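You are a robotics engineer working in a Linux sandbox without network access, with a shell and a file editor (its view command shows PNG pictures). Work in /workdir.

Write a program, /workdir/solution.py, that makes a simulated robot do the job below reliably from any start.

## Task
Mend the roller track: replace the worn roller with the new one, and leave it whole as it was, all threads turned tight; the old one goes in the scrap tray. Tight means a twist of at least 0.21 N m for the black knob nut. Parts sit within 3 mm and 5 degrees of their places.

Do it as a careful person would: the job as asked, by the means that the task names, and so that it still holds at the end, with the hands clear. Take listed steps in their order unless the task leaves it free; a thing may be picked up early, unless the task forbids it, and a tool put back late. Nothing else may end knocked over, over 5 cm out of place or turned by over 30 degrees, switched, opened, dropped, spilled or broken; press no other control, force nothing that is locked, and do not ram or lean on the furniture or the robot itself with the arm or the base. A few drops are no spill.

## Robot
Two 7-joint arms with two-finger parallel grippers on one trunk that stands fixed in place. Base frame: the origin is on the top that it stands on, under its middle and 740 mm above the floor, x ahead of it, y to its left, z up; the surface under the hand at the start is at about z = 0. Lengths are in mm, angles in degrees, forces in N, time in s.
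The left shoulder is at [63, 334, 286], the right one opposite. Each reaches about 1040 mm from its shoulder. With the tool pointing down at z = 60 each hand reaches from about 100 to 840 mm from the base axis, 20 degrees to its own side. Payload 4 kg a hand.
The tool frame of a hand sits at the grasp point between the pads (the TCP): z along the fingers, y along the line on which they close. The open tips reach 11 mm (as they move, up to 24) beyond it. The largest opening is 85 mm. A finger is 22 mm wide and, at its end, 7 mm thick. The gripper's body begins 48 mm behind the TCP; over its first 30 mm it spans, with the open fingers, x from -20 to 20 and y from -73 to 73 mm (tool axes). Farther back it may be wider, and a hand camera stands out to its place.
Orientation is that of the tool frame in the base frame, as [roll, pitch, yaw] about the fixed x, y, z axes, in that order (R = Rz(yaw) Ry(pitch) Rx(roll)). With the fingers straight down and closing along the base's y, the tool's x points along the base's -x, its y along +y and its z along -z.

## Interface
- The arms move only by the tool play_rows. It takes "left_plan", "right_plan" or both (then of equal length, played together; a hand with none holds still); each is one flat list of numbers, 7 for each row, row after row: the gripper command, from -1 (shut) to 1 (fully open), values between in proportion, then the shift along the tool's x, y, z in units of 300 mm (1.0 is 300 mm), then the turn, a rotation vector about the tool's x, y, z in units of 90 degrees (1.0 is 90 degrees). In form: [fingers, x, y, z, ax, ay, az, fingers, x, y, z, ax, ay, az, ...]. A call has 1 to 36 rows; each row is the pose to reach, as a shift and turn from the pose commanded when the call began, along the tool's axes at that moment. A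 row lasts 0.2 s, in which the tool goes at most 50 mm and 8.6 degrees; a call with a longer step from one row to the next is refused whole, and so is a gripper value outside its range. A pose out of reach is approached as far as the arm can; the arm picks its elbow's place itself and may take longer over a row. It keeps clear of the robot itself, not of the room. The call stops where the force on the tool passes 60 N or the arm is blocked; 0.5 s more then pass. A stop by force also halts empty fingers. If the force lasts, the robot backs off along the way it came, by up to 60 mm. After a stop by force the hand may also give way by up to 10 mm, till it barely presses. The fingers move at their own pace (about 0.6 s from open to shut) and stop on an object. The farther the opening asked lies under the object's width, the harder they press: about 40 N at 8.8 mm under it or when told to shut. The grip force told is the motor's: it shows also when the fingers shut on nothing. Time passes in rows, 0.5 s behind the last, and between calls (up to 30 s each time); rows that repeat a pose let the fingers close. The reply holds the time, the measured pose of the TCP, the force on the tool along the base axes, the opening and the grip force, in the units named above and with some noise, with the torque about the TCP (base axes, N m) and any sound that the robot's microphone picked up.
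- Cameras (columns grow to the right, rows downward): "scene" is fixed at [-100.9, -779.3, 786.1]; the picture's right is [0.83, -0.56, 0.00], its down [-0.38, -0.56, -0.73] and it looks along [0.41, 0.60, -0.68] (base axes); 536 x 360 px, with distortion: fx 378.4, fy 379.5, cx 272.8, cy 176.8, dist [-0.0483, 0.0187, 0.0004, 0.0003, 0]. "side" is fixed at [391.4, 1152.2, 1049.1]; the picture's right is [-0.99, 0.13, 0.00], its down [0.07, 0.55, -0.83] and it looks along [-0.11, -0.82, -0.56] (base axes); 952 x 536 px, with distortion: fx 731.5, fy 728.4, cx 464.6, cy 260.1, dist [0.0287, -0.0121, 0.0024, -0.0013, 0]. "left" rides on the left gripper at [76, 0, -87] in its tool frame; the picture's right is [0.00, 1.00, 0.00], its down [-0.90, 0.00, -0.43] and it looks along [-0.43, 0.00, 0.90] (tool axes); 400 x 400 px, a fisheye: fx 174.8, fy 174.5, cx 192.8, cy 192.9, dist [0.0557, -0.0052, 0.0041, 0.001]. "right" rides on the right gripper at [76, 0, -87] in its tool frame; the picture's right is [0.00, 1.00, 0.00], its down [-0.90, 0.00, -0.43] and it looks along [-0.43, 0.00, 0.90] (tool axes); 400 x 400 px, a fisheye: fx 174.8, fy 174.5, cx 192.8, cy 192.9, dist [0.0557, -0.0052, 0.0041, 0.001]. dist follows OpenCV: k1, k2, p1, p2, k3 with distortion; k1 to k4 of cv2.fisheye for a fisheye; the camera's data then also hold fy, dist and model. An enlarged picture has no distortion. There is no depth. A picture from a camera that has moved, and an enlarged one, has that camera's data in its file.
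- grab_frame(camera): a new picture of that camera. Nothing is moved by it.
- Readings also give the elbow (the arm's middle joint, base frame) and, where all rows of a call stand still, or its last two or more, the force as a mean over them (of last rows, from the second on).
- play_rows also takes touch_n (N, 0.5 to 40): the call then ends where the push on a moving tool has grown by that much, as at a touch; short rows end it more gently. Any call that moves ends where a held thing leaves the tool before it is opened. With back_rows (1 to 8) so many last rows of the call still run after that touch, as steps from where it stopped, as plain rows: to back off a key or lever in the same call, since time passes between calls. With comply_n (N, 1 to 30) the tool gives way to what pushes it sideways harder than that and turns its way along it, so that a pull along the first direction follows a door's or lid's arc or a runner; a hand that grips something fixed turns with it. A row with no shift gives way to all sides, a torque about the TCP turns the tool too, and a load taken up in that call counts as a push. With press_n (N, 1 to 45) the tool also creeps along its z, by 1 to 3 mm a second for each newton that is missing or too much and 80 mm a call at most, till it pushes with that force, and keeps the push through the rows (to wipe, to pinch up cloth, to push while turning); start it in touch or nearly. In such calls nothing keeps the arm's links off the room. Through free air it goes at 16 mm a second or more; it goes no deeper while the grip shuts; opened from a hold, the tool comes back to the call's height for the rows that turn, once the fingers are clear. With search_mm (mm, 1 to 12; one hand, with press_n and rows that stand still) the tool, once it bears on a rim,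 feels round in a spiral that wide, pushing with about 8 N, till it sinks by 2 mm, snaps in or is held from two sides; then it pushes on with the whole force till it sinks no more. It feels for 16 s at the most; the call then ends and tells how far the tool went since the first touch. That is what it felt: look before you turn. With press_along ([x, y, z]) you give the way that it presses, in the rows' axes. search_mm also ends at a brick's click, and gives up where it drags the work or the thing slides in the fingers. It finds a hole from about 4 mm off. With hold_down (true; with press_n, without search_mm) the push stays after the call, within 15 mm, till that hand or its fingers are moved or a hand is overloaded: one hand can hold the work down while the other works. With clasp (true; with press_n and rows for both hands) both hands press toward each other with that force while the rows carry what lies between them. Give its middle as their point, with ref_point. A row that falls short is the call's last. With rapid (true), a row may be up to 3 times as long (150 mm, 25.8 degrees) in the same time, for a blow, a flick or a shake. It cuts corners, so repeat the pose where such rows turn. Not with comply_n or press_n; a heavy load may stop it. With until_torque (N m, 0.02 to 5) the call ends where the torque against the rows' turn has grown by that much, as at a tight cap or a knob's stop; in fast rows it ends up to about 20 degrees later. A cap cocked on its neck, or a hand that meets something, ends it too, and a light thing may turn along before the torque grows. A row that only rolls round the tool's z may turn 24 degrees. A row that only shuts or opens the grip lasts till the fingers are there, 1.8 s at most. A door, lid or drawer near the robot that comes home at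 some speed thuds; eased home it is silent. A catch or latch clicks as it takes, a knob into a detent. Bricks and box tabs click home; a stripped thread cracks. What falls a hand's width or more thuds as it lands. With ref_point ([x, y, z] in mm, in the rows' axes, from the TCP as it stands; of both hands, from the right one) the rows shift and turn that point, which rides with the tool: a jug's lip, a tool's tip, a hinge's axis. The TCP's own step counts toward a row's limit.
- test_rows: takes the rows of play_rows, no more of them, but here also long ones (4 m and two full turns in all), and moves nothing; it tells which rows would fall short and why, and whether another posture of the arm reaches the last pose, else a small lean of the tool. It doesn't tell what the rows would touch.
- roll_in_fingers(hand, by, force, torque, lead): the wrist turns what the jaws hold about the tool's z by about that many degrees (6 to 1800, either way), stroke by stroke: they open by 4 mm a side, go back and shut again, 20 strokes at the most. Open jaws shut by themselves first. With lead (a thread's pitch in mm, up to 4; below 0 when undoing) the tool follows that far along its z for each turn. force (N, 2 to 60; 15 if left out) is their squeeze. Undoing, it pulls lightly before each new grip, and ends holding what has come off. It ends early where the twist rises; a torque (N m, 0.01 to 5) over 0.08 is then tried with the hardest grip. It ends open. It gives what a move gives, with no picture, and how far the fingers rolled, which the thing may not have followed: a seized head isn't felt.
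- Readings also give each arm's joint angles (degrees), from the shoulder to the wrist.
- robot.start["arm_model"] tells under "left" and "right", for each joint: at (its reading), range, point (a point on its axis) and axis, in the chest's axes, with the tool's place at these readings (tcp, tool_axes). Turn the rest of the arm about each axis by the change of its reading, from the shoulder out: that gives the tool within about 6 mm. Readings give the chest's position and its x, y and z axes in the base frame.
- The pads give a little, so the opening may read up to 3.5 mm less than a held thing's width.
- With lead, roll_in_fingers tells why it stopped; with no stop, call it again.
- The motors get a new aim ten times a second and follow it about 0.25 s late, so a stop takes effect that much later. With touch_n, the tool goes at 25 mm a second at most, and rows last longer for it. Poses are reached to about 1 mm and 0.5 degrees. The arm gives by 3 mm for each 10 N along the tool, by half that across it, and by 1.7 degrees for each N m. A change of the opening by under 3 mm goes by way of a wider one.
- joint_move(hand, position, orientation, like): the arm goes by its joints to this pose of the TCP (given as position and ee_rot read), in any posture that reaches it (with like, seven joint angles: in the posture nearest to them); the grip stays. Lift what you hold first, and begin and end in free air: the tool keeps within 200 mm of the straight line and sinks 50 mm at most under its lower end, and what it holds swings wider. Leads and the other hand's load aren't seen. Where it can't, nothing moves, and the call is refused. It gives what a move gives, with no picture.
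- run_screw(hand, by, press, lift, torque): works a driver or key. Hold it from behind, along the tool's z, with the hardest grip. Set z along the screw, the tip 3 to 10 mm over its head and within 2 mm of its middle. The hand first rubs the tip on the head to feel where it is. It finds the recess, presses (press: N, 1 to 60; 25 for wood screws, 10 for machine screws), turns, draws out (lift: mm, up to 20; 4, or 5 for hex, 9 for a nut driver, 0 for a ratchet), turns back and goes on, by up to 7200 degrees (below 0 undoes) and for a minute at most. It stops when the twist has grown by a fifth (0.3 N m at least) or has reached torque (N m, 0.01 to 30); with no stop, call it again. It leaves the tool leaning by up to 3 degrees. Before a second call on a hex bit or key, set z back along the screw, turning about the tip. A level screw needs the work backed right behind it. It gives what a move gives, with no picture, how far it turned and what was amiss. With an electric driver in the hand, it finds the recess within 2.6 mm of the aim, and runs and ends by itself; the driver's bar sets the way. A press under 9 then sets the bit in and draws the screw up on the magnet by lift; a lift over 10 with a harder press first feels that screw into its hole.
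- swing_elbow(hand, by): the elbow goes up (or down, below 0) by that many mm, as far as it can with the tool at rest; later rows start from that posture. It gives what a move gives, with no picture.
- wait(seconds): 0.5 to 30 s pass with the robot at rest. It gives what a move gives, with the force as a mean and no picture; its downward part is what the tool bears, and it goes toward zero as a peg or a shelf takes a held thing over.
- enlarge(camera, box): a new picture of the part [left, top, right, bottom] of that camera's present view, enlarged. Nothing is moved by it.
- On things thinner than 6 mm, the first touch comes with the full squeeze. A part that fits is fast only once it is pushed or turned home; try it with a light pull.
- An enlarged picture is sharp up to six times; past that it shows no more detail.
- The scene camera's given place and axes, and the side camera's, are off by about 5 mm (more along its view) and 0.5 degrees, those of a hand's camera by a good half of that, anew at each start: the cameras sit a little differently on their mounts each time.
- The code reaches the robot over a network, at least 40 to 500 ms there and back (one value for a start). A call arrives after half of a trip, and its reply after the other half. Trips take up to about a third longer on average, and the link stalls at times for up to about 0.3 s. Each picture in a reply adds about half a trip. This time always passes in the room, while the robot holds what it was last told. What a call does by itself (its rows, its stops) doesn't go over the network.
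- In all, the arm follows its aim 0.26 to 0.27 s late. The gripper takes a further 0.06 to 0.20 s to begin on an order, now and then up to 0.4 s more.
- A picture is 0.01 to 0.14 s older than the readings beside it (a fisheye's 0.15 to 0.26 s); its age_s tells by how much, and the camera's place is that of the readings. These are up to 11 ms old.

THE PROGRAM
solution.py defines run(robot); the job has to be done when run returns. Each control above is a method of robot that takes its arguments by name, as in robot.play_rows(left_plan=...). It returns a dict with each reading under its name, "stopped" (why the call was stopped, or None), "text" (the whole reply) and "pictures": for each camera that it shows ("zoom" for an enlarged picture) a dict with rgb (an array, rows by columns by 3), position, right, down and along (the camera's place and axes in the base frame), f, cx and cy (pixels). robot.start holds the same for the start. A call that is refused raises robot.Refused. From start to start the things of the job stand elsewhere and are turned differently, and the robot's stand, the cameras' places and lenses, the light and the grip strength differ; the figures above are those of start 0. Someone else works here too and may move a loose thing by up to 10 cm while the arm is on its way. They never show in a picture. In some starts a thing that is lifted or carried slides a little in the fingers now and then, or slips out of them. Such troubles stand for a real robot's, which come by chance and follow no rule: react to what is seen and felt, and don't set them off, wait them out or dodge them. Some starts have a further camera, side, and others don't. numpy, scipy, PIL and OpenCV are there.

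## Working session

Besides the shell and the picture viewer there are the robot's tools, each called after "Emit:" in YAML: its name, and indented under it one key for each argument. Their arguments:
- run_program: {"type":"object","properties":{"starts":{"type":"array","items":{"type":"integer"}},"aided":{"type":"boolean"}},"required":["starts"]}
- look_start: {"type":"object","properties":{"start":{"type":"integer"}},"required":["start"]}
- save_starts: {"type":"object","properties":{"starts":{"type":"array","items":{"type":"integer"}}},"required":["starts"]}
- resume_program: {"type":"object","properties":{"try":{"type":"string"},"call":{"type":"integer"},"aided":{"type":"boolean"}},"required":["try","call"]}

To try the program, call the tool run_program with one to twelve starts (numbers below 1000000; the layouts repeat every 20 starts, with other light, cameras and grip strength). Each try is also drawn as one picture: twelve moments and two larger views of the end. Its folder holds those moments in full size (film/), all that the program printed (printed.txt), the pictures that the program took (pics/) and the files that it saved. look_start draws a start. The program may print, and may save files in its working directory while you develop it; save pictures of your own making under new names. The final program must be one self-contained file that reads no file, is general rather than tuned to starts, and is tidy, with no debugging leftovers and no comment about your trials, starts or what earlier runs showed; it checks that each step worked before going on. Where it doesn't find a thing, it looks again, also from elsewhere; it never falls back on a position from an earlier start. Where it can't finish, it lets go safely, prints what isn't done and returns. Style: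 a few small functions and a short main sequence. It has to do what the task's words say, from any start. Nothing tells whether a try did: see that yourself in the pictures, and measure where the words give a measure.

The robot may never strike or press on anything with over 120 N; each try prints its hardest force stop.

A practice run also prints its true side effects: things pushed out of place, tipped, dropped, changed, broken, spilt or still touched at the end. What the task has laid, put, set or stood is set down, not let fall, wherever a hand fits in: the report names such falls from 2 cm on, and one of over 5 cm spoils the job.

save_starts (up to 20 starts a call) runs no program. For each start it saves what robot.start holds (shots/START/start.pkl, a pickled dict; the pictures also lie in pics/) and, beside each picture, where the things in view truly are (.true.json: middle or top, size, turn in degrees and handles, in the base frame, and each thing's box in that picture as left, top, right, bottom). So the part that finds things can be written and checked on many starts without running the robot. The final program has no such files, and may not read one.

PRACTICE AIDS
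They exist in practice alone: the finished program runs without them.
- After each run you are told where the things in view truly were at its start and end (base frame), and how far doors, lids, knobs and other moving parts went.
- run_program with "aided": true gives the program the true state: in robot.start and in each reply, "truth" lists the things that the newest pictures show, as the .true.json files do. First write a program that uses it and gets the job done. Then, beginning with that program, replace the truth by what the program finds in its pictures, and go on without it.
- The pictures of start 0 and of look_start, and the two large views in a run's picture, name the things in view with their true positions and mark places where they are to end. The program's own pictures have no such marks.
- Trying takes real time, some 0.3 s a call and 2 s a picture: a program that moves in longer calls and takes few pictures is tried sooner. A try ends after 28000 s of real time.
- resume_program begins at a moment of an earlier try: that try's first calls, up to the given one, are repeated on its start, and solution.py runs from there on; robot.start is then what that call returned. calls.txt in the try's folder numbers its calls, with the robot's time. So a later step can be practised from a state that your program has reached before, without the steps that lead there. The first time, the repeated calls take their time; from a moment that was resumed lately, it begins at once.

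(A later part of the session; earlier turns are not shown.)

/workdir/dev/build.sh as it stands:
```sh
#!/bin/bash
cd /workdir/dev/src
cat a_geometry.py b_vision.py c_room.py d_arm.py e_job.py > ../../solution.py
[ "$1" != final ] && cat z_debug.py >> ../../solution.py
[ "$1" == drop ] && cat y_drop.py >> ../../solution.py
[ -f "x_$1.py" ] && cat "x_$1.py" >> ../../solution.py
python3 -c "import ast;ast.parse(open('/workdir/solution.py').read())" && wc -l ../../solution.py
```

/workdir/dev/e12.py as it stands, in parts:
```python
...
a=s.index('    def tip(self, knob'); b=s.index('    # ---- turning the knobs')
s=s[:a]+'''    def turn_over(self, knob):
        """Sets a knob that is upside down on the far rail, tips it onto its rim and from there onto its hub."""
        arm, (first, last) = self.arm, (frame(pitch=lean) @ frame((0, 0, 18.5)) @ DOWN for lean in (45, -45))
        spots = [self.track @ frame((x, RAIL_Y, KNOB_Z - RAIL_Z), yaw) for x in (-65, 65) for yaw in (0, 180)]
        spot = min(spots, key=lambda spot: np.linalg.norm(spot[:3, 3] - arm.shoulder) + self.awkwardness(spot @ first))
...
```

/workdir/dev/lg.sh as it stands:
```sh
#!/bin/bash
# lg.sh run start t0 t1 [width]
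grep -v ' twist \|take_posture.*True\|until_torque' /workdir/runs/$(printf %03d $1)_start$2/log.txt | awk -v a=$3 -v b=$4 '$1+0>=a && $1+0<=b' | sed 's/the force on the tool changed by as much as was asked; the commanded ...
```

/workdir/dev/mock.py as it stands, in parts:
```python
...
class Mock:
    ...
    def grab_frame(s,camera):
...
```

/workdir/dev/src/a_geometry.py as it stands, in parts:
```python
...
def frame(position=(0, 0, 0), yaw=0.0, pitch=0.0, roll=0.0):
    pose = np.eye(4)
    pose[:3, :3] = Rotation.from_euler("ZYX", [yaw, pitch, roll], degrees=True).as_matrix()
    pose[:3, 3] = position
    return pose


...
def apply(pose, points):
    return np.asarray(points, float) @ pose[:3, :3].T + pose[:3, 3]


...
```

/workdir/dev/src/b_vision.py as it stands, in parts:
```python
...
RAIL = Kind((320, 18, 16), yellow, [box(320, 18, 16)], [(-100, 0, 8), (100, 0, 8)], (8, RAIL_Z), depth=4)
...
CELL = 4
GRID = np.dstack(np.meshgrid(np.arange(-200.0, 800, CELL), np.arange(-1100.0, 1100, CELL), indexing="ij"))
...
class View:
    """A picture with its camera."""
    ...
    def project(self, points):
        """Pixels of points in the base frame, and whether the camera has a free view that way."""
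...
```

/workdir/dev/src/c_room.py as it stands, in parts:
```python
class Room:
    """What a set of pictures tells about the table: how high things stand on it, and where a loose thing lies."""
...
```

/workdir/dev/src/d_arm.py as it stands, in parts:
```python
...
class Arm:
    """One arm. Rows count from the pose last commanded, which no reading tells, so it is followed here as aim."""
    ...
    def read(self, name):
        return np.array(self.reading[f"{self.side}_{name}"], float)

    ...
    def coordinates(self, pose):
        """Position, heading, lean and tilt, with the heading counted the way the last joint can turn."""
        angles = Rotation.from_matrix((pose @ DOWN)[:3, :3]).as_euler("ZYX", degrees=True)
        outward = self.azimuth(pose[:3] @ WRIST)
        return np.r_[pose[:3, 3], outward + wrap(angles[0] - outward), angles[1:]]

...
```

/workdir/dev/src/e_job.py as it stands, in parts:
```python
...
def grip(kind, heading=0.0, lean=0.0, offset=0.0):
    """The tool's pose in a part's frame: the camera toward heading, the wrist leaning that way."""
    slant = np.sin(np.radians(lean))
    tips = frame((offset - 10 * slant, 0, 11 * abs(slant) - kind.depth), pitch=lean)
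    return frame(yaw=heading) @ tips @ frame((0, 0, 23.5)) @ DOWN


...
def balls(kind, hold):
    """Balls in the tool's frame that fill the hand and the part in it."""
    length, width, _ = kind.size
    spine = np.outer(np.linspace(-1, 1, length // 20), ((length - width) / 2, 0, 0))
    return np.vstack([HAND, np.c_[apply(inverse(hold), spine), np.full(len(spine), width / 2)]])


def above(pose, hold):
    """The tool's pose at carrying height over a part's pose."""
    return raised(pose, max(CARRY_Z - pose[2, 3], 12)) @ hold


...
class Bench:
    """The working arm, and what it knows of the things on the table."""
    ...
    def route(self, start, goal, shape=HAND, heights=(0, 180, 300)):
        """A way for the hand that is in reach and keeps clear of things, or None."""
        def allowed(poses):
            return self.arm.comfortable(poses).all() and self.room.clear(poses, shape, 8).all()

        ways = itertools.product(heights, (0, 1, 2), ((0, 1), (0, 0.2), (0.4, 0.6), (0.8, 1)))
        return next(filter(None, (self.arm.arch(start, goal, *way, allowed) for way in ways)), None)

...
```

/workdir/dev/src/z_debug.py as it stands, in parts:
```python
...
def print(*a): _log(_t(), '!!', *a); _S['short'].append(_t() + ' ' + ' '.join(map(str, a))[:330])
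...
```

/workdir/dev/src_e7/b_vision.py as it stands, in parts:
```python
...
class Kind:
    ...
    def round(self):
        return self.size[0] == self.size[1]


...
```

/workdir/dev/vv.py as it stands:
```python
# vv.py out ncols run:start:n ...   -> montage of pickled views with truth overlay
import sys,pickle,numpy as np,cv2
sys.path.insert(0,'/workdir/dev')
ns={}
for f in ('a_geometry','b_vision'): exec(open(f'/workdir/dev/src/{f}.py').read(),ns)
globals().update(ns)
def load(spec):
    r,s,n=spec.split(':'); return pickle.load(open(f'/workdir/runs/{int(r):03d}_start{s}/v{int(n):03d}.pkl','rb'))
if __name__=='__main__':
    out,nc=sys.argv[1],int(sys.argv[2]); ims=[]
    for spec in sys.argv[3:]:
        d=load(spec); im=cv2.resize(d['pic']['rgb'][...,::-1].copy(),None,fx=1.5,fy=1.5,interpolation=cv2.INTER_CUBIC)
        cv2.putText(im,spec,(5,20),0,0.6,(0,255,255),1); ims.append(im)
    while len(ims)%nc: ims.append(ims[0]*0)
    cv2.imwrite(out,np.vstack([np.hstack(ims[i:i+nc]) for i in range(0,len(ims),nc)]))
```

View /workdir/runs/040_start700/film.png

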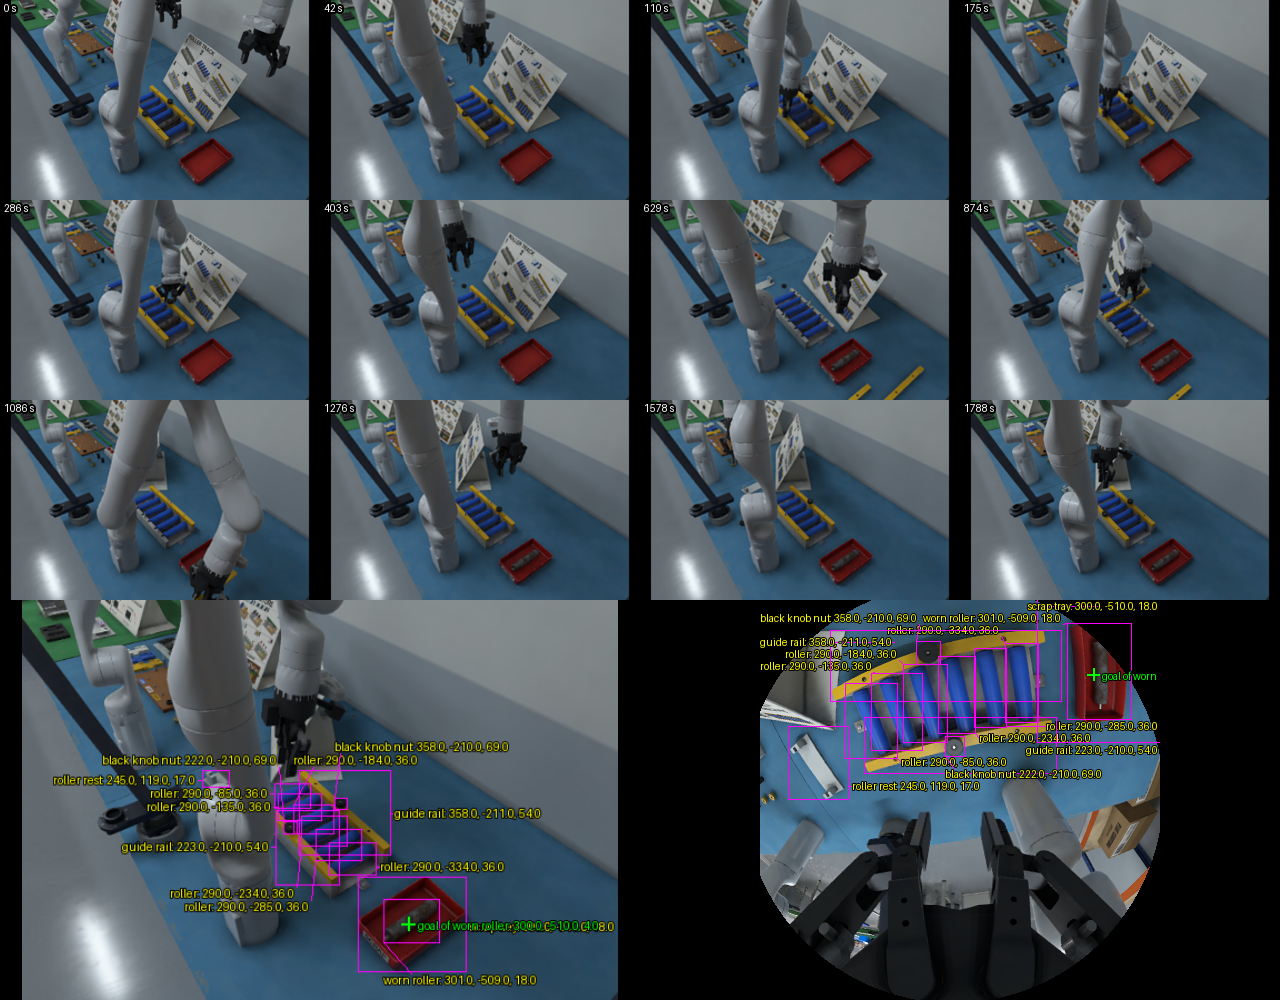

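```bash
cd /workdir/dev; python3 - <<'E'
from vv import *
prev=None
for n in range(60,115):
    d=load(f'40:700:{n}'); t=[t for t in d['truth'] if t['name']=='leaflet']
    if t and (t[0]['centre'],t[0]['yaw'])!=prev: prev=(t[0]['centre'],t[0]['yaw']); print(n,prev,t[0]['tilt'],d['tool'][:3,3].round())
E
python3 vv.py /tmp/a.png 3 40:700:71 40:700:79 40:700:81 40:700:87 40:700:89 40:700:92; grep -v ' twist ' ../runs/040_start700/log.txt | awk '$1+0>=917 && $1+0<=1012' | grep take_posture | cut -c1-200
```

```text
60 ([537.0, -214.0, 133.0], -99.0) 0 [ 270. -210.  320.]
64 ([527.0, 96.0, 133.0], -109.0) 0 [249.  60. 320.]
79 ([553.0, 98.0, 133.0], -104.0) 0 [ 372. -194.  121.]
80 ([552.0, 103.0, 133.0], -105.0) 0 [249.  60. 320.]
89 ([461.0, 167.0, 152.0], -121.0) 14 [ 358. -110.  119.]
90 ([487.0, 160.0, 133.0], -124.0) 0 [ 359. -112.  126.]
109 ([488.0, 160.0, 133.0], -124.0) 0 [250.  60. 320.]
113 ([494.0, 151.0, 133.0], -121.0) 0 [ 357. -208.  119.]
 917.3   take_posture  ('right', True, array([168.4, 209.5, 320. , 148.6,   0. ,  -0. ]), array([83., 34.,  9., 57., -5., 90., 73.]))
 917.3   take_posture  ('right', False, array([ 371.9, -193.9,  320. ,   13.1,   45.1,    0.1]), array([83., 34.,  9., 57., -5., 90., 73.]))
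 924.7   take_posture  ('right', False, array([ 371.9, -193.9,  320. ,   13.1,   45.1,    0.1]), array([ 24.,  37.,  -8.,  66.,   2., 117.,  -5.]))
 938.8   take_posture  ('right', True, array([249. ,  59.8, 320. ,  64.1,   0. ,  -0. ]), array([66., 17.,  3., 84., -1., 79.,  1.]))
 941.6   take_posture  ('right', True, array([ 269.9, -210.1,  320. ,   29.7,    0. ,   -0. ]), array([ 25.,  -9.,  -3., 112.,  -1.,  77.,   1.]))
 945.7   take_posture  ('right', True, array([ 250.9, -480.2,  320. ,  -38.2,    0. ,   -0. ]), array([-44.,  -8.,  -4., 112.,  -0.,  77.,   1.]))
 950.3   take_posture  ('right', True, array([ 171.4, -630.5,  320. , -139.7,    0. ,   -0. ]), array([-60.,   2.,  11., 102.,  -0.,  76., -69.]))
 958.7   take_posture  ('right', True, array([ 330.3, -329.9,  320. ,   80. ,    0. ,   -0. ]), array([ -5.,  -5.,  -5., 109.,  -0.,  76.,  80.]))
 967.7   take_posture  ('right', True, array([329.5, -89.9, 320. , -38.3,   0. ,  -0. ]), array([ 38.,   8.,  -4.,  96.,   1.,  77., -80.]))
 976.4   take_posture  ('right', True, array([168.4, 209.5, 320. , 148.6,   0. ,  -0. ]), array([83., 34.,  9., 57., -5., 89., 73.]))
 982.3   take_posture  ('right', True, array([ 460.4, -173.6,  320. ,   13. ,    8.1,    0.1]), array([30., 23., 16., 76., -6., 90., -2.]))
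```

View /tmp/a.png

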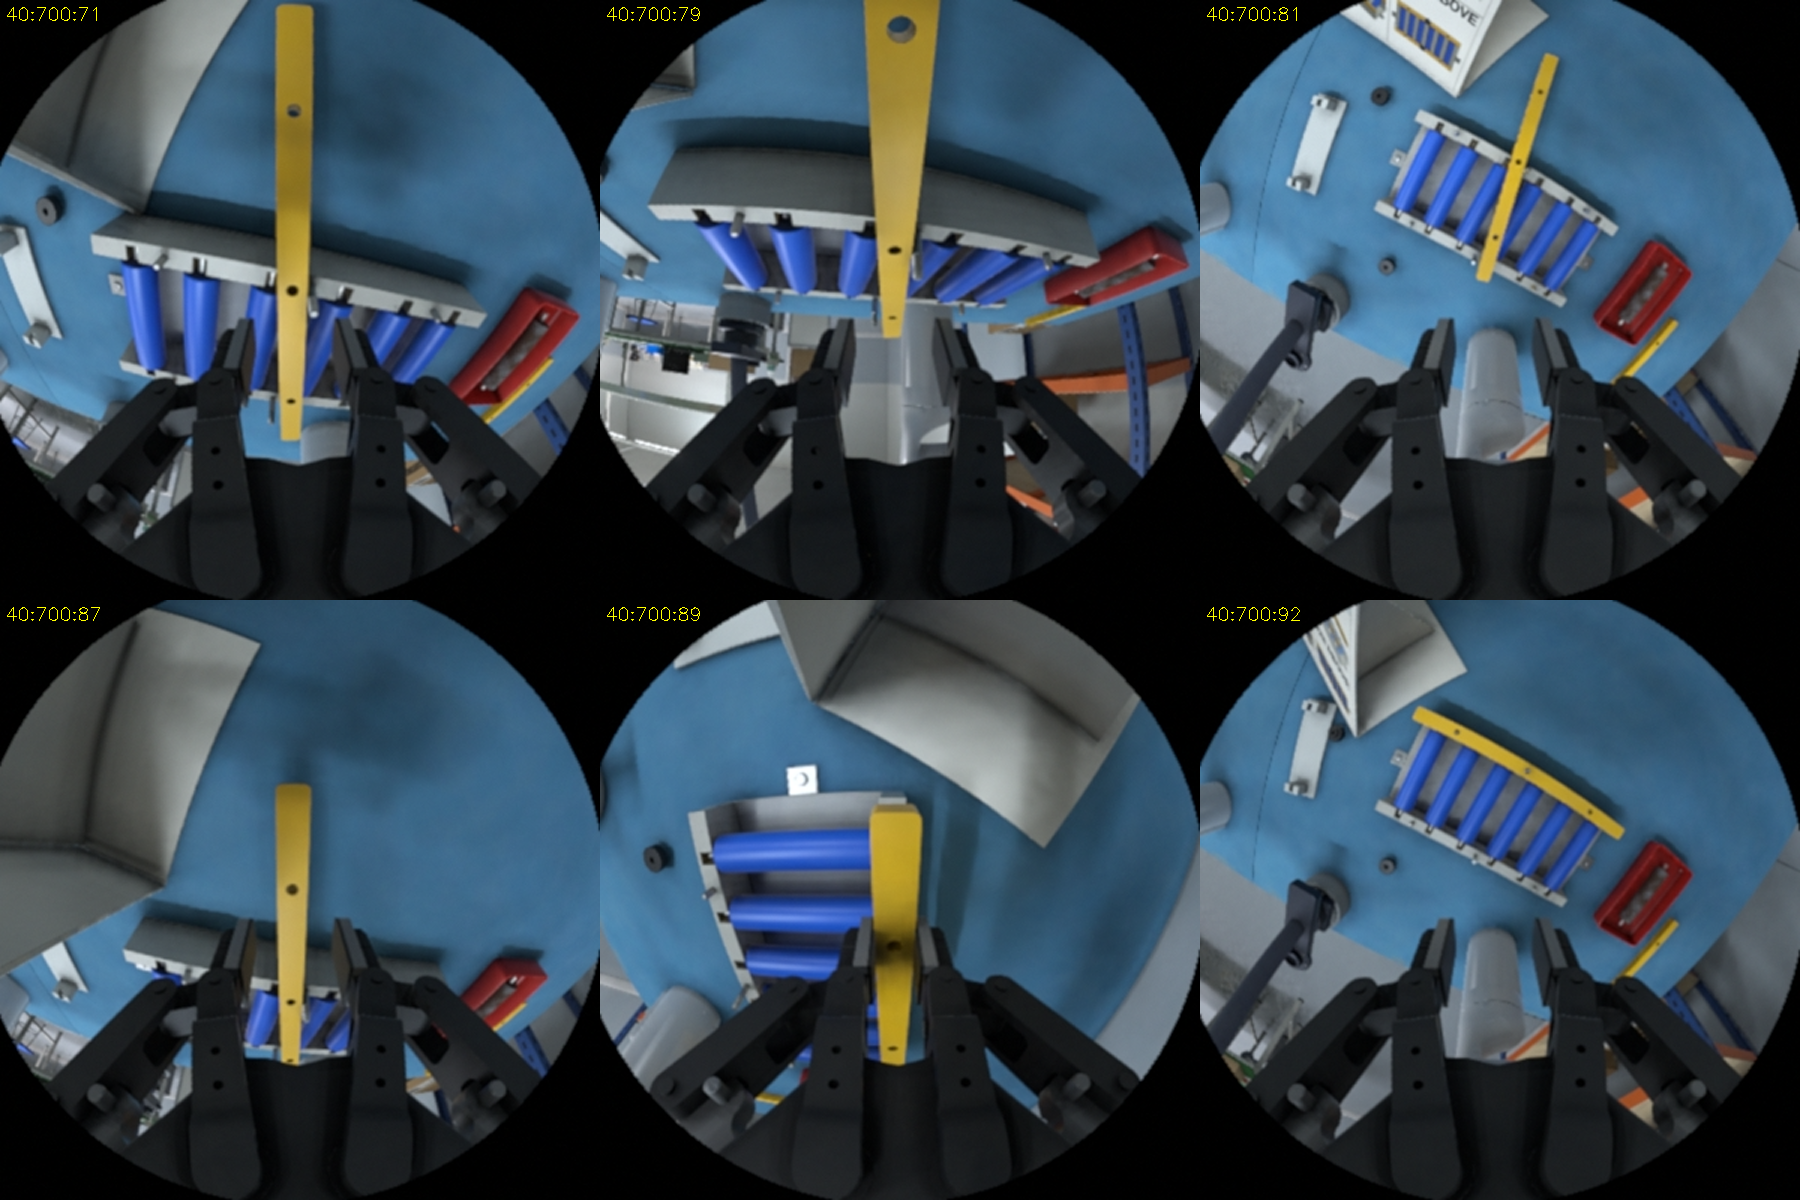

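```bash
cd /workdir/dev; cat > rp.py <<'E'
import sys,pickle,numpy as np,cv2,types
for f in ('a_geometry','b_vision','c_room','d_arm','e_job'): exec(open(f'/workdir/dev/src/{f}.py').read())
np.set_printoptions(precision=1,suppress=True,linewidth=200)
def load(run,s,n): return pickle.load(open(f'/workdir/runs/{run:03d}_start{s}/v{n:03d}.pkl','rb'))
def views(run,s,ns): return [View(d['pic'],d['corr'],d['gap']) for d in (load(run,s,n) for n in ns)]
def track(run,s): return frame(np.mean([t['centre'] for t in load(run,s,1)['truth'] if t['name']=='guide rail' and 'centre' in t],0),-90)
def bench(run,s,ns,side='right'):
    R=types.SimpleNamespace(start={side+'_position':[0,0,0],side+'_ee_rot':[0,0,0]},Refused=KeyError)
    b=Bench(Arm(R,side),track(run,s)); b.room=Room(views(run,s,ns),b.track); return b
def show(b,poses,shape,out='/tmp/a.png'):
    t=b.room.top; im=np.dstack([np.clip(t+50,0,255)]*3).astype(np.uint8); im[t>=400]=(0,0,160); im=cv2.resize(im,None,fx=3,fy=3,interpolation=0)
    for p in poses:
        for q in shape:
            c=apply(p,q[:3]); ij=(c[:2]-GRID[0,0])/CELL*3
            if c[2]-q[3]<140: cv2.circle(im,(int(ij[1]),int(ij[0])),int(q[3]/CELL*3),(0,255,0),1)
    cv2.imwrite(out,im[::-1,::-1][:,500:])
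E
cat > t3.py <<'E'
from rp import *
b=bench(40,700,range(55,62)); hold=grip(RAIL,180,15,50)
src=frame((351.3,-703.7,8),-179); tgt=frame((357.9,-209.8,54),-89.8)
for s in (frame((352.3,-704.8,8),-179),src):
  for hs in ((0,),(180,300)):
    r=b.route(above(s,hold),above(tgt,hold),balls(RAIL,hold),hs); print(hs,r and len(r))
    if r: print(np.array([b.arm.coordinates(p) for p in r])[:,:4]); show(b,r,balls(RAIL,hold)); break
E
python3 t3.py; grep -n "play_rows" ../runs/040_start700/calls.txt | awk '$0~/ (79[0-9]|80[0-5])\./' | cut -c1-200
```

```text
(0,) 21
[[ 405.8 -703.9  121.5    1. ]
 [ 403.3 -675.   121.5    5.7]
 [ 400.7 -646.2  121.5   10.4]
 [ 398.2 -617.4  121.5   15.1]
 [ 395.7 -588.6  121.5   19.8]
 [ 393.1 -559.8  121.5   24.5]
 [ 390.6 -531.   121.5   29.2]
 [ 388.1 -502.1  121.5   33.9]
 [ 385.5 -473.3  121.5   38.6]
 [ 383.  -444.5  121.5   43.3]
 [ 380.5 -415.7  121.5   47.9]
 [ 378.  -386.9  121.5   52.6]
 [ 375.4 -358.   121.5   57.3]
 [ 372.9 -329.2  121.5   62. ]
 [ 370.4 -300.4  121.5   66.7]
 [ 367.8 -271.6  121.5   71.4]
 [ 365.3 -242.8  121.5   76.1]
 [ 362.8 -213.9  121.5   80.8]
 [ 360.2 -185.1  121.5   85.5]
 [ 357.7 -156.3  121.5   90.2]
 [ 357.7 -156.3  121.5   90.2]]
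(0,) 21
[[ 404.8 -702.8  121.5    1. ]
 [ 402.3 -674.   121.5    5.7]
 [ 399.8 -645.2  121.5   10.4]
 [ 397.4 -616.5  121.5   15.1]
 [ 394.9 -587.7  121.5   19.8]
 [ 392.4 -559.   121.5   24.5]
 [ 389.9 -530.2  121.5   29.2]
 [ 387.4 -501.4  121.5   33.9]
 [ 385.  -472.7  121.5   38.6]
 [ 382.5 -443.9  121.5   43.3]
 [ 380.  -415.2  121.5   47.9]
 [ 377.5 -386.4  121.5   52.6]
 [ 375.1 -357.6  121.5   57.3]
 [ 372.6 -328.9  121.5   62. ]
 [ 370.1 -300.1  121.5   66.7]
 [ 367.6 -271.4  121.5   71.4]
 [ 365.1 -242.6  121.5   76.1]
 [ 362.7 -213.8  121.5   80.8]
 [ 360.2 -185.1  121.5   85.5]
 [ 357.7 -156.3  121.5   90.2]
 [ 357.7 -156.3  121.5   90.2]]
271:271 792.2 s play_rows
272:272 793.4 s play_rows
274:274 798.2 s play_rows
275:275 803.3 s play_rows
276:276 804.4 s play_rows
277:277 805.2 s play_rows
```

View /tmp/a.png

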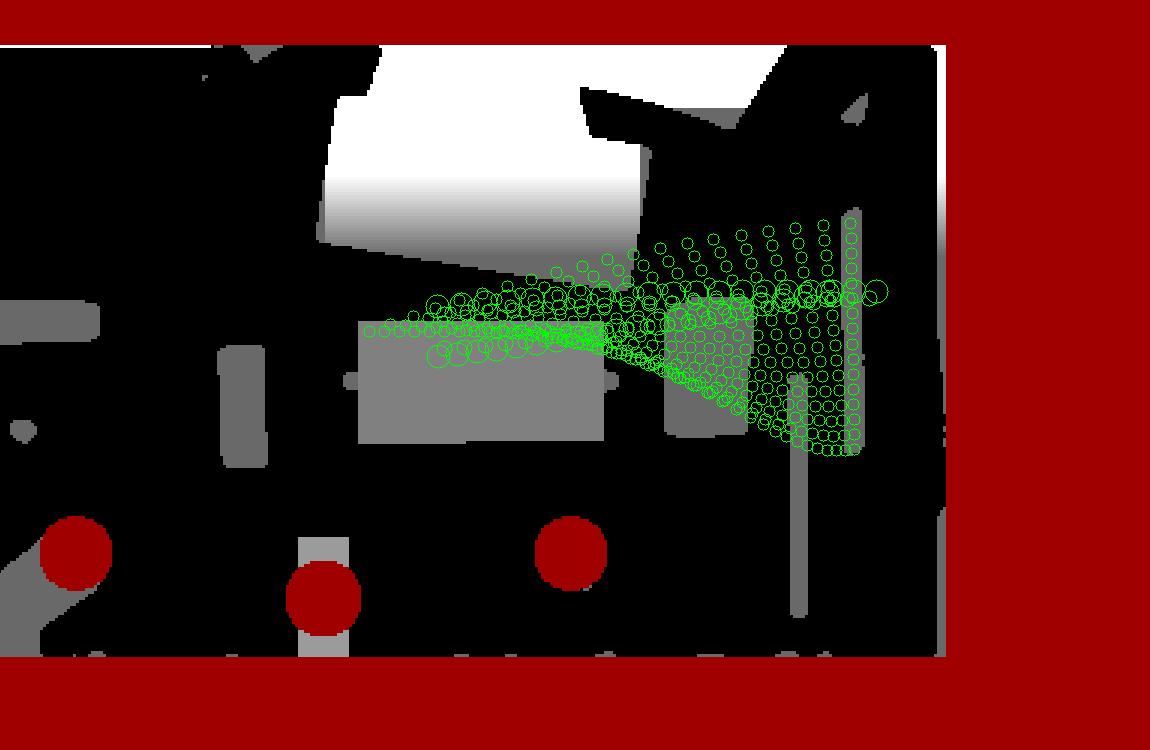

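```bash
cd /workdir; cat > solution.py <<'E'
def run(robot):
    print(robot.start["text"])
    for cam in ("scene", "right"):
        r = robot.grab_frame(camera=cam)
    print([(t['name'], t.get('centre'), t.get('yaw'), t.get('tilt')) for t in r.get('truth') or [] if t['name'] in ('guide rail', 'leaflet')])
E
sed -n 268,279p runs/040_start700/calls.txt
```

```text
268 786.4 s play_rows
269 786.5 s grab_frame
270 787.8 s play_rows
271 792.2 s play_rows
272 793.4 s play_rows
273 793.5 s grab_frame
274 798.2 s play_rows
275 803.3 s play_rows
276 804.4 s play_rows
277 805.2 s play_rows
278 807.0 s play_rows
279 810.1 s joint_move
```

Emit:
resume_program:
  try: "040_start700"
  call: 275
  aided: true

```text
start 700: the program ran to its end; ended at 804 s after 2 calls; force stops 0; side effects: none; picture: runs/041_start700/film.png
truly, at the start (base frame, mm): roller middle [290.0, -85.0, 36.0], turned -90.0 degrees; roller middle [290.0, -135.0, 36.0], turned -90.0 degrees; roller middle [290.0, -185.0, 36.0], turned -90.0 degrees; roller middle [290.0, -235.0, 36.0], turned -90.0 degrees; roller middle [256.0, 106.0, 28.0], turned -89.0 degrees; roller middle [290.0, -335.0, 36.0], turned -90.0 degrees; guide rail middle [222.0, -210.0, 54.0], turned -90.0 degrees; guide rail middle [358.0, -210.0, 54.0], turned -90.0 degrees; black knob nut middle [222.0, -210.0, 70.0], turned -90.0 degrees; black knob nut middle [358.0, -210.0, 70.0], turned -90.0 degrees; worn roller middle [290.0, -285.0, 36.0], turned -90.0 degrees; scrap tray top [300.0, -510.0, 4.0], turned -90.0 degrees; leaflet middle [537.0, -214.0, 133.0], turned -99.0 degrees; scrap tray middle [300.0, -510.0, 18.0], turned -90.0 degrees; roller rest middle [256.0, 107.0, 17.0], turned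 -89.0 degrees
truly, at the end (base frame, mm): roller middle [290.0, -85.0, 36.0], turned -90.0 degrees; roller middle [290.0, -136.0, 36.0], turned -90.0 degrees; roller middle [290.0, -186.0, 36.0], turned -90.0 degrees; roller middle [290.0, -234.0, 36.0], turned -90.0 degrees; roller middle [291.0, -286.0, 36.0], turned -90.0 degrees; roller middle [290.0, -335.0, 36.0], turned -90.0 degrees; guide rail middle [137.0, -633.0, 8.0], turned 180.0 degrees; guide rail middle [387.0, -612.0, 8.0], turned -123.0 degrees; black knob nut middle [124.0, -92.0, 8.0], turned -156.0 degrees; black knob nut middle [364.0, 28.0, 8.0], turned -48.0 degrees; worn roller middle [302.0, -511.0, 18.0], turned -90.0 degrees; scrap tray top [300.0, -510.0, 4.0], turned -90.0 degrees; leaflet middle [537.0, -214.0, 133.0], turned -99.0 degrees; roller rest middle [256.0, 107.0, 17.0], turned -89.0 degrees; scrap tray middle [300.0, -510.0, 18.0], turned -90.0 degrees
time_s: 803.2
left_position: [160.3, 679.6, 400.2]
left_ee_rot: [-179.8, -0.1, 75.0]
left_contact_force: [-0.3, 0.1, 0.7]
left_mean force: [-0.09, 0.16, -0.2]
left_ft_torque: [-0.01, -0.02, 0.0]
left_finger_gap: 38.7
left_grasp_force: 0.1
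left_joint angles: [-72.9, 6.7, 1.4, 82.3, 0.0, 91.0, -0.8]
left_elbow: [67.3, 377.9, 703.4]
right_position: [359.1, -156.0, 120.6]
right_ee_rot: [-179.7, 14.9, 90.0]
right_contact_force: [0.2, 0.2, -0.9]
right_mean force: [-0.12, 0.53, 0.11]
right_ft_torque: [-0.01, -0.01, 0.03]
right_finger_gap: 0.0
right_grasp_force: 32.3
right_joint angles: [36.1, 27.3, -5.2, 112.8, 17.3, 51.4, 36.8]
right_elbow: [219.3, -217.8, 660.3]
right joints allow a turn about the tool's z of: [310.0, -200.0]
chest position: [0.1, 0.1, 285.9]
chest axes: [[1.0, 0.0, 0.0], [0.0, 1.0, 0.0], [0.0, 0.0, 1.0]]
[('guide rail', [137.0, -633.0, 8.0], 180.0, 0), ('guide rail', [387.0, -612.0, 8.0], -123.0, 0), ('leaflet', [537.0, -214.0, 133.0], -99.0, 0)]
```

```bash
cd /workdir/dev; ./build.sh final; python3 - <<'E'
from vv import *
import glob
for s in range(700,712):
    prev=None; out=[]
    for n in range(1,len(glob.glob(f'/workdir/runs/040_start{s}/v*.pkl'))+1):
        d=load(f'40:{s}:{n}'); t=[t for t in d['truth'] if t['name']=='leaflet' and abs(t['centre'][1])<650]
        if t and (t[0]['centre'],t[0]['yaw'])!=prev: prev=(t[0]['centre'],t[0]['yaw']); out.append((n,prev))
    print(s,out)
E
./lg.sh 40 707 470 530; echo; ./lg.sh 40 708 415 460; echo; ./lg.sh 40 703 570 625; echo; ./lg.sh 40 705 700 745
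```

```text
1072 ../../solution.py
700 [(1, ([537.0, -214.0, 133.0], -99.0)), (64, ([527.0, 96.0, 133.0], -109.0)), (79, ([553.0, 98.0, 133.0], -104.0)), (80, ([552.0, 103.0, 133.0], -105.0)), (89, ([461.0, 167.0, 152.0], -121.0)), (90, ([487.0, 160.0, 133.0], -124.0)), (109, ([488.0, 160.0, 133.0], -124.0)), (113, ([494.0, 151.0, 133.0], -121.0))]
701 [(1, ([548.0, -326.0, 133.0], -83.0))]
702 [(1, ([560.0, -121.0, 133.0], -98.0))]
703 [(1, ([482.0, -10.0, 133.0], -87.0))]
704 [(1, ([474.0, -287.0, 133.0], -92.0))]
705 [(1, ([604.0, -433.0, 133.0], -93.0))]
706 [(1, ([501.0, 21.0, 133.0], -90.0))]
707 [(1, ([476.0, -104.0, 133.0], -80.0)), (29, ([486.0, -101.0, 133.0], -82.0)), (46, ([487.0, -101.0, 133.0], -82.0))]
708 [(1, ([517.0, -290.0, 133.0], -78.0))]
709 [(1, ([468.0, -377.0, 133.0], -95.0))]
710 [(1, ([552.0, -77.0, 133.0], -87.0))]
711 [(1, ([555.0, -164.0, 133.0], -80.0))]
 470.0 > take_off far rail 
 481.5 choose far rail pick [ 308.4 -210.1 73.5 90. 0. -0. ] place [244. 196. 27.5 0. 0. -0. ] target [ 244. 196. 8. -180. 0. 0.]
 484.3 fit v022 rail guess [ 308.4 -210.1 54. -90. 0. 0. ] -> [ 308.4 -210.3 54. -90.1 0. 0. ] sup 1.00 ('TRUE', [308.0, -210.0, 54.0], -90.0, 0) 
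 484.3 locate rail 1 fits -> [ 308.4 -210.3 54. -90.1 0. 0. ] ('TRUE', [308.0, -210.0, 54.0], -90.0, 0)
 488.5 f 10 ['touch_n'] [ 307.6 -211.5 73.2 89.7 0.1 -0.1] lag [0.8 1.2 0.3] F [-0.6, 0.3, 0.7] Tz 0.01 gap 28.0 0.1 J [ 19 23 -8 136 9 22 55] 
 489.6 fit v023 rail guess [ 308.4 -210.3 54. -90.1 0. 0. ] -> [ 308. -210.5 54.3 -90. 0.3 0. ] sup 1.00 ('TRUE', [307.0, -210.0, 54.0], -90.0, 0) 
 492.5 f 10 ['touch_n'] [ 307.4 -210.4 112. 89.8 0.1 -0.1] lag [1. 0.1 7.5] F [-0.5, 0.3, -1.1] Tz 0.01 gap 0.0 30.8 J [ 17 16 -11 133 6 31 58] stopped in row 10 (right hand): the held thing left the tool; the commanded 
 492.5 !! Trouble: the far rail did not come up.
 492.5 > recover 
 494.6 > survey {'wide': False}
 507.9 > take_off far rail 
 522.0 choose far rail pick [ 308.4 -210.3 73.5 -90.1 0. -0. ] place [244. 196. 27.5 0. 0. -0. ] target [244. 196. 8. 0. 0. 0.]
 524.7 fit v027 rail guess [ 308.4 -210.3 54. -90.1 0. 0. ] -> [ 308.5 -209.6 54. -90. 0. 0. ] sup 1.00 ('TRUE', [308.0, -210.0, 54.0], -90.0, 0) 
 524.7 locate rail 1 fits -> [ 308.5 -209.6 54. -90. 0. 0. ] ('TRUE', [308.0, -210.0, 54.0], -90.0, 0)
 528.8 f 10 ['touch_n'] [ 309.4 -210.1 72.8 -89.9 0. 0.1] lag [-0.9 0.5 0.7] F [-0.4, 0.4, -0.2] Tz 0.03 gap 28.0 0.1 J [ 24 22 -1 136 1 22 -117] 
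 530.0 fit v028 rail guess [ 308.5 -209.6 54. -90. 0. 0. ] -> [ 309. -210. 54.4 -89.9 -0.4 -0. ] sup 0.98 ('TRUE', [309.0, -210.0, 54.0], -90.0, 0) 

 423.0 choose near rail pick [ 172.1 -207. 75.6 89.9 15. -0. ] place [247.5 184. 29.5 -0.1 15. -0. ] target [244. 184. 8. 179.9 0. 0. ]
 425.8 fit v017 rail guess [ 172.1 -210.5 54. -90.1 0. 0. ] -> [ 172.2 -210.8 54. -90.1 0. 0. ] sup 1.00 ('TRUE', [172.0, -210.0, 54.0], -90.0, 0) 
 425.8 locate rail 1 fits -> [ 172.2 -210.8 54. -90.1 0. 0. ] ('TRUE', [172.0, -210.0, 54.0], -90.0, 0)
 429.8 f 10 ['touch_n'] [ 172.9 -206.8 75.5 89.8 15.1 -0. ] lag [-0.7 -0.5 0.1] F [0.4, -0.4, -0.3] Tz 0.0 gap 27.8 0.1 J [ 60 21 -1 144 16 29 14] 
 430.9 fit v018 rail guess [ 172.2 -210.8 54. -90.1 0. 0. ] -> [ 172.8 -210.9 54.8 -90.2 0. -0. ] sup 1.00 ('TRUE', [173.0, -210.0, 54.0], -90.0, 0) 
 433.8 f 10 ['touch_n'] [ 172.7 -205.6 113.2 89.8 15.1 0. ] lag [-0.5 -1.7 8.3] F [-0.4, -0.7, 0.3] Tz 0.0 gap 0.0 36.6 J [ 58 14 -3 141 12 40 18] stopped in row 10 (right hand): the held thing left the tool; the command
 433.8 !! Trouble: the near rail did not come up.
 433.8 > recover 
 435.9 > survey {'wide': False}
 447.3 > take_off near rail 
 457.2 choose near rail pick [ 172.3 -157.3 75.6 89.9 15. -0. ] place [ 106.5 -631.9 29.5 -180.1 15. -0. ] target [ 160. -632. 8. -0.1 0. 0. ]
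 460.0 fit v022 rail guess [ 172.2 -210.8 54. -90.1 0. 0. ] -> [ 172.5 -211.1 54. -90. 0. 0. ] sup 1.00 ('TRUE', [172.0, -210.0, 54.0], -90.0, 0) 
 460.0 locate rail 1 fits -> [ 172.5 -211.1 54. -90. 0. 0. ] ('TRUE', [172.0, -210.0, 54.0], -90.0, 0)

 573.2 fit v038 rail guess [256. 304. 8. -90.1 0. 0. ] -> [257.3 302.8 8. -90.1 0. 0. ] sup 0.88 ('TRUE', [257.0, 304.0, 8.0], -90.0, 0) 
 573.2 locate rail 1 fits -> [257.3 302.8 8. -90.1 0. 0. ] ('TRUE', [257.0, 304.0, 8.0], -90.0, 0)
 573.2 > put_in far rail 
 577.0 choose far rail pick [257.3 302.8 27.5 89.9 0. -0. ] place [308.3 -60.3 73.5 89.9 0. -0. ] target [308.3 -60.3 54. -90.1 0. 0. ]
 580.6 fit v039 rail guess [257.3 302.8 8. -90.1 0. 0. ] -> [257.1 303.8 8. -90.3 0. 0. ] sup 1.00 ('TRUE', [257.0, 304.0, 8.0], -90.0, 0) 
 580.6 locate rail 1 fits -> [257.1 303.8 8. -90.3 0. 0. ] ('TRUE', [257.0, 304.0, 8.0], -90.0, 0)
 587.6 f 19 ['touch_n'] [257.3 304.1 39.6 89.9 0. 0.1] lag [ -0.2 -0.3 -12.1] F [0.4, -0.5, 1.6] Tz 0.04 gap 27.3 0.0 J [75 63 7 50 -7 67 21] stopped in row 19 (right hand): the force on the tool changed by as much as wa
 587.6 !! Trouble: the far rail is not in the fingers.
 587.6 > recover 
 591.1 > survey {'wide': False}
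 604.3 fit v042 rail guess [257.1 303.8 8. -90.3 0. 0. ] -> [243.9 291.1 8. -90.5 0. 0. ] sup 0.24 ('TRUE', [244.0, 354.0, 8.0], -91.0, 0) 
 604.3 locate rail 9 fits -> [244.6 353.9 8. -90.6 0. 0. ] ('TRUE', [244.0, 354.0, 8.0], -91.0, 0)
 604.3 > put_in far rail 
 618.5 choose far rail pick [244.6 353.9 27.5 89.4 0. -0. ] place [308.3 -60.3 73.5 89.9 0. -0. ] target [308.3 -60.3 54. -90.1 0. 0. ]
 622.4 fit v043 rail guess [244.6 353.9 8. -90.6 0. 0. ] -> [244.2 354.4 8. -90.8 0. 0. ] sup 1.00 ('TRUE', [244.0, 354.0, 8.0], -91.0, 0) 
 622.4 locate rail 1 fits -> [244.2 354.4 8. -90.8 0. 0. ] ('TRUE', [244.0, 354.0, 8.0], -91.0, 0)

 702.1 fit v052 knob guess [352. 112. 7.5 135.3 0. 0. ] -> [349.9 111.3 7.5 135.3 0. 0. ] sup 0.78 ('TRUE', [351.0, 112.0, 8.0], -67.0, 0) 
 702.1 locate knob 1 fits -> [349.9 111.3 7.5 135.3 0. 0. ] ('TRUE', [351.0, 112.0, 8.0], -67.0, 0)
 702.1 > screw_on far knob 
 708.8 choose far knob pick [349.9 111.3 26. 45.3 0. -0. ] place [ 357.9 -309.4 94. 30.3 0. -0. ] target [ 357.9 -309.4 75.5 30.3 0. 0. ]
 711.6 fit v053 knob guess [349.9 111.3 7.5 135.3 0. 0. ] -> [350.6 112. 7.5 135.3 0. 0. ] sup 1.00 ('TRUE', [351.0, 112.0, 8.0], -67.0, 0) 
 711.6 locate knob 1 fits -> [350.6 112. 7.5 135.3 0. 0. ] ('TRUE', [351.0, 112.0, 8.0], -67.0, 0)
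 717.5 f 19 ['touch_n'] [350.3 112.3 26.6 45. 0.1 -0.1] lag [ 0.3 -0.3 -0.6] F [-0.1, 0.4, -0.2] Tz 0.01 gap 38.1 0.0 J [ 65 49 14 89 -15 44 0] 
 718.7 !! Trouble: the far knob is not in the fingers.
 718.7 > recover 
 721.6 > survey {'wide': False}
 733.0 fit v056 knob guess [350.6 112. 7.5 135.3 0. 0. ] -> [350.6 112. 7.5 135.3 0. 0. ] sup 0.00 ('TRUE', [308.0, 58.0, 8.0], -55.0, 0) 
 733.0 locate knob 11 fits -> [307.3 58.4 7.5 135.3 0. 0. ] ('TRUE', [308.0, 58.0, 8.0], -55.0, 0)
 733.0 > screw_on far knob 
 743.4 choose far knob pick [307.3 58.4 26. 45.3 0. -0. ] place [ 357.9 -309.4 94. 30.3 0. -0. ] target [ 357.9 -309.4 75.5 30.3 0. 0. ]
```

```bash
cd /workdir/dev; cat > t4.py <<'E'
from rp import *
ims=[]
for run,s,n in ((40,707,24),(40,707,26),(40,700,58),(40,700,61),(40,700,71),(40,700,81)):
    d=load(run,s,n); v=views(run,s,[n])[0]; im=cv2.resize(d['pic']['rgb'][...,::-1].copy(),None,fx=2,fy=2,interpolation=cv2.INTER_CUBIC)
    t=[t for t in d['truth'] if t['name']=='leaflet']
    if t:
        t=t[0]; L=frame((*t['centre'][:2],0),t['yaw'])
        def line(a,b,c):
            p,seen=v.project(apply(L,np.linspace(a,b,60)))
            for q in p: cv2.circle(im,tuple(int(x) for x in q*2+0.5),1,c,-1)
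        line((-210,-96.5,0),(210,-96.5,0),(0,255,0))
        for x in (-210,210):
            line((x,-96.5,0),(x,96.5,265),(0,0,255)); line((x,-96.5,0),(x,96.5,0),(0,255,0)); line((x,-96.5,0),(x,30,265),(255,0,255))
    ims.append(im)
cv2.imwrite('/tmp/a.png',np.vstack([np.hstack(ims[:3]),np.hstack(ims[3:])]))
E
python3 t4.py
```

```text
(no output)
```

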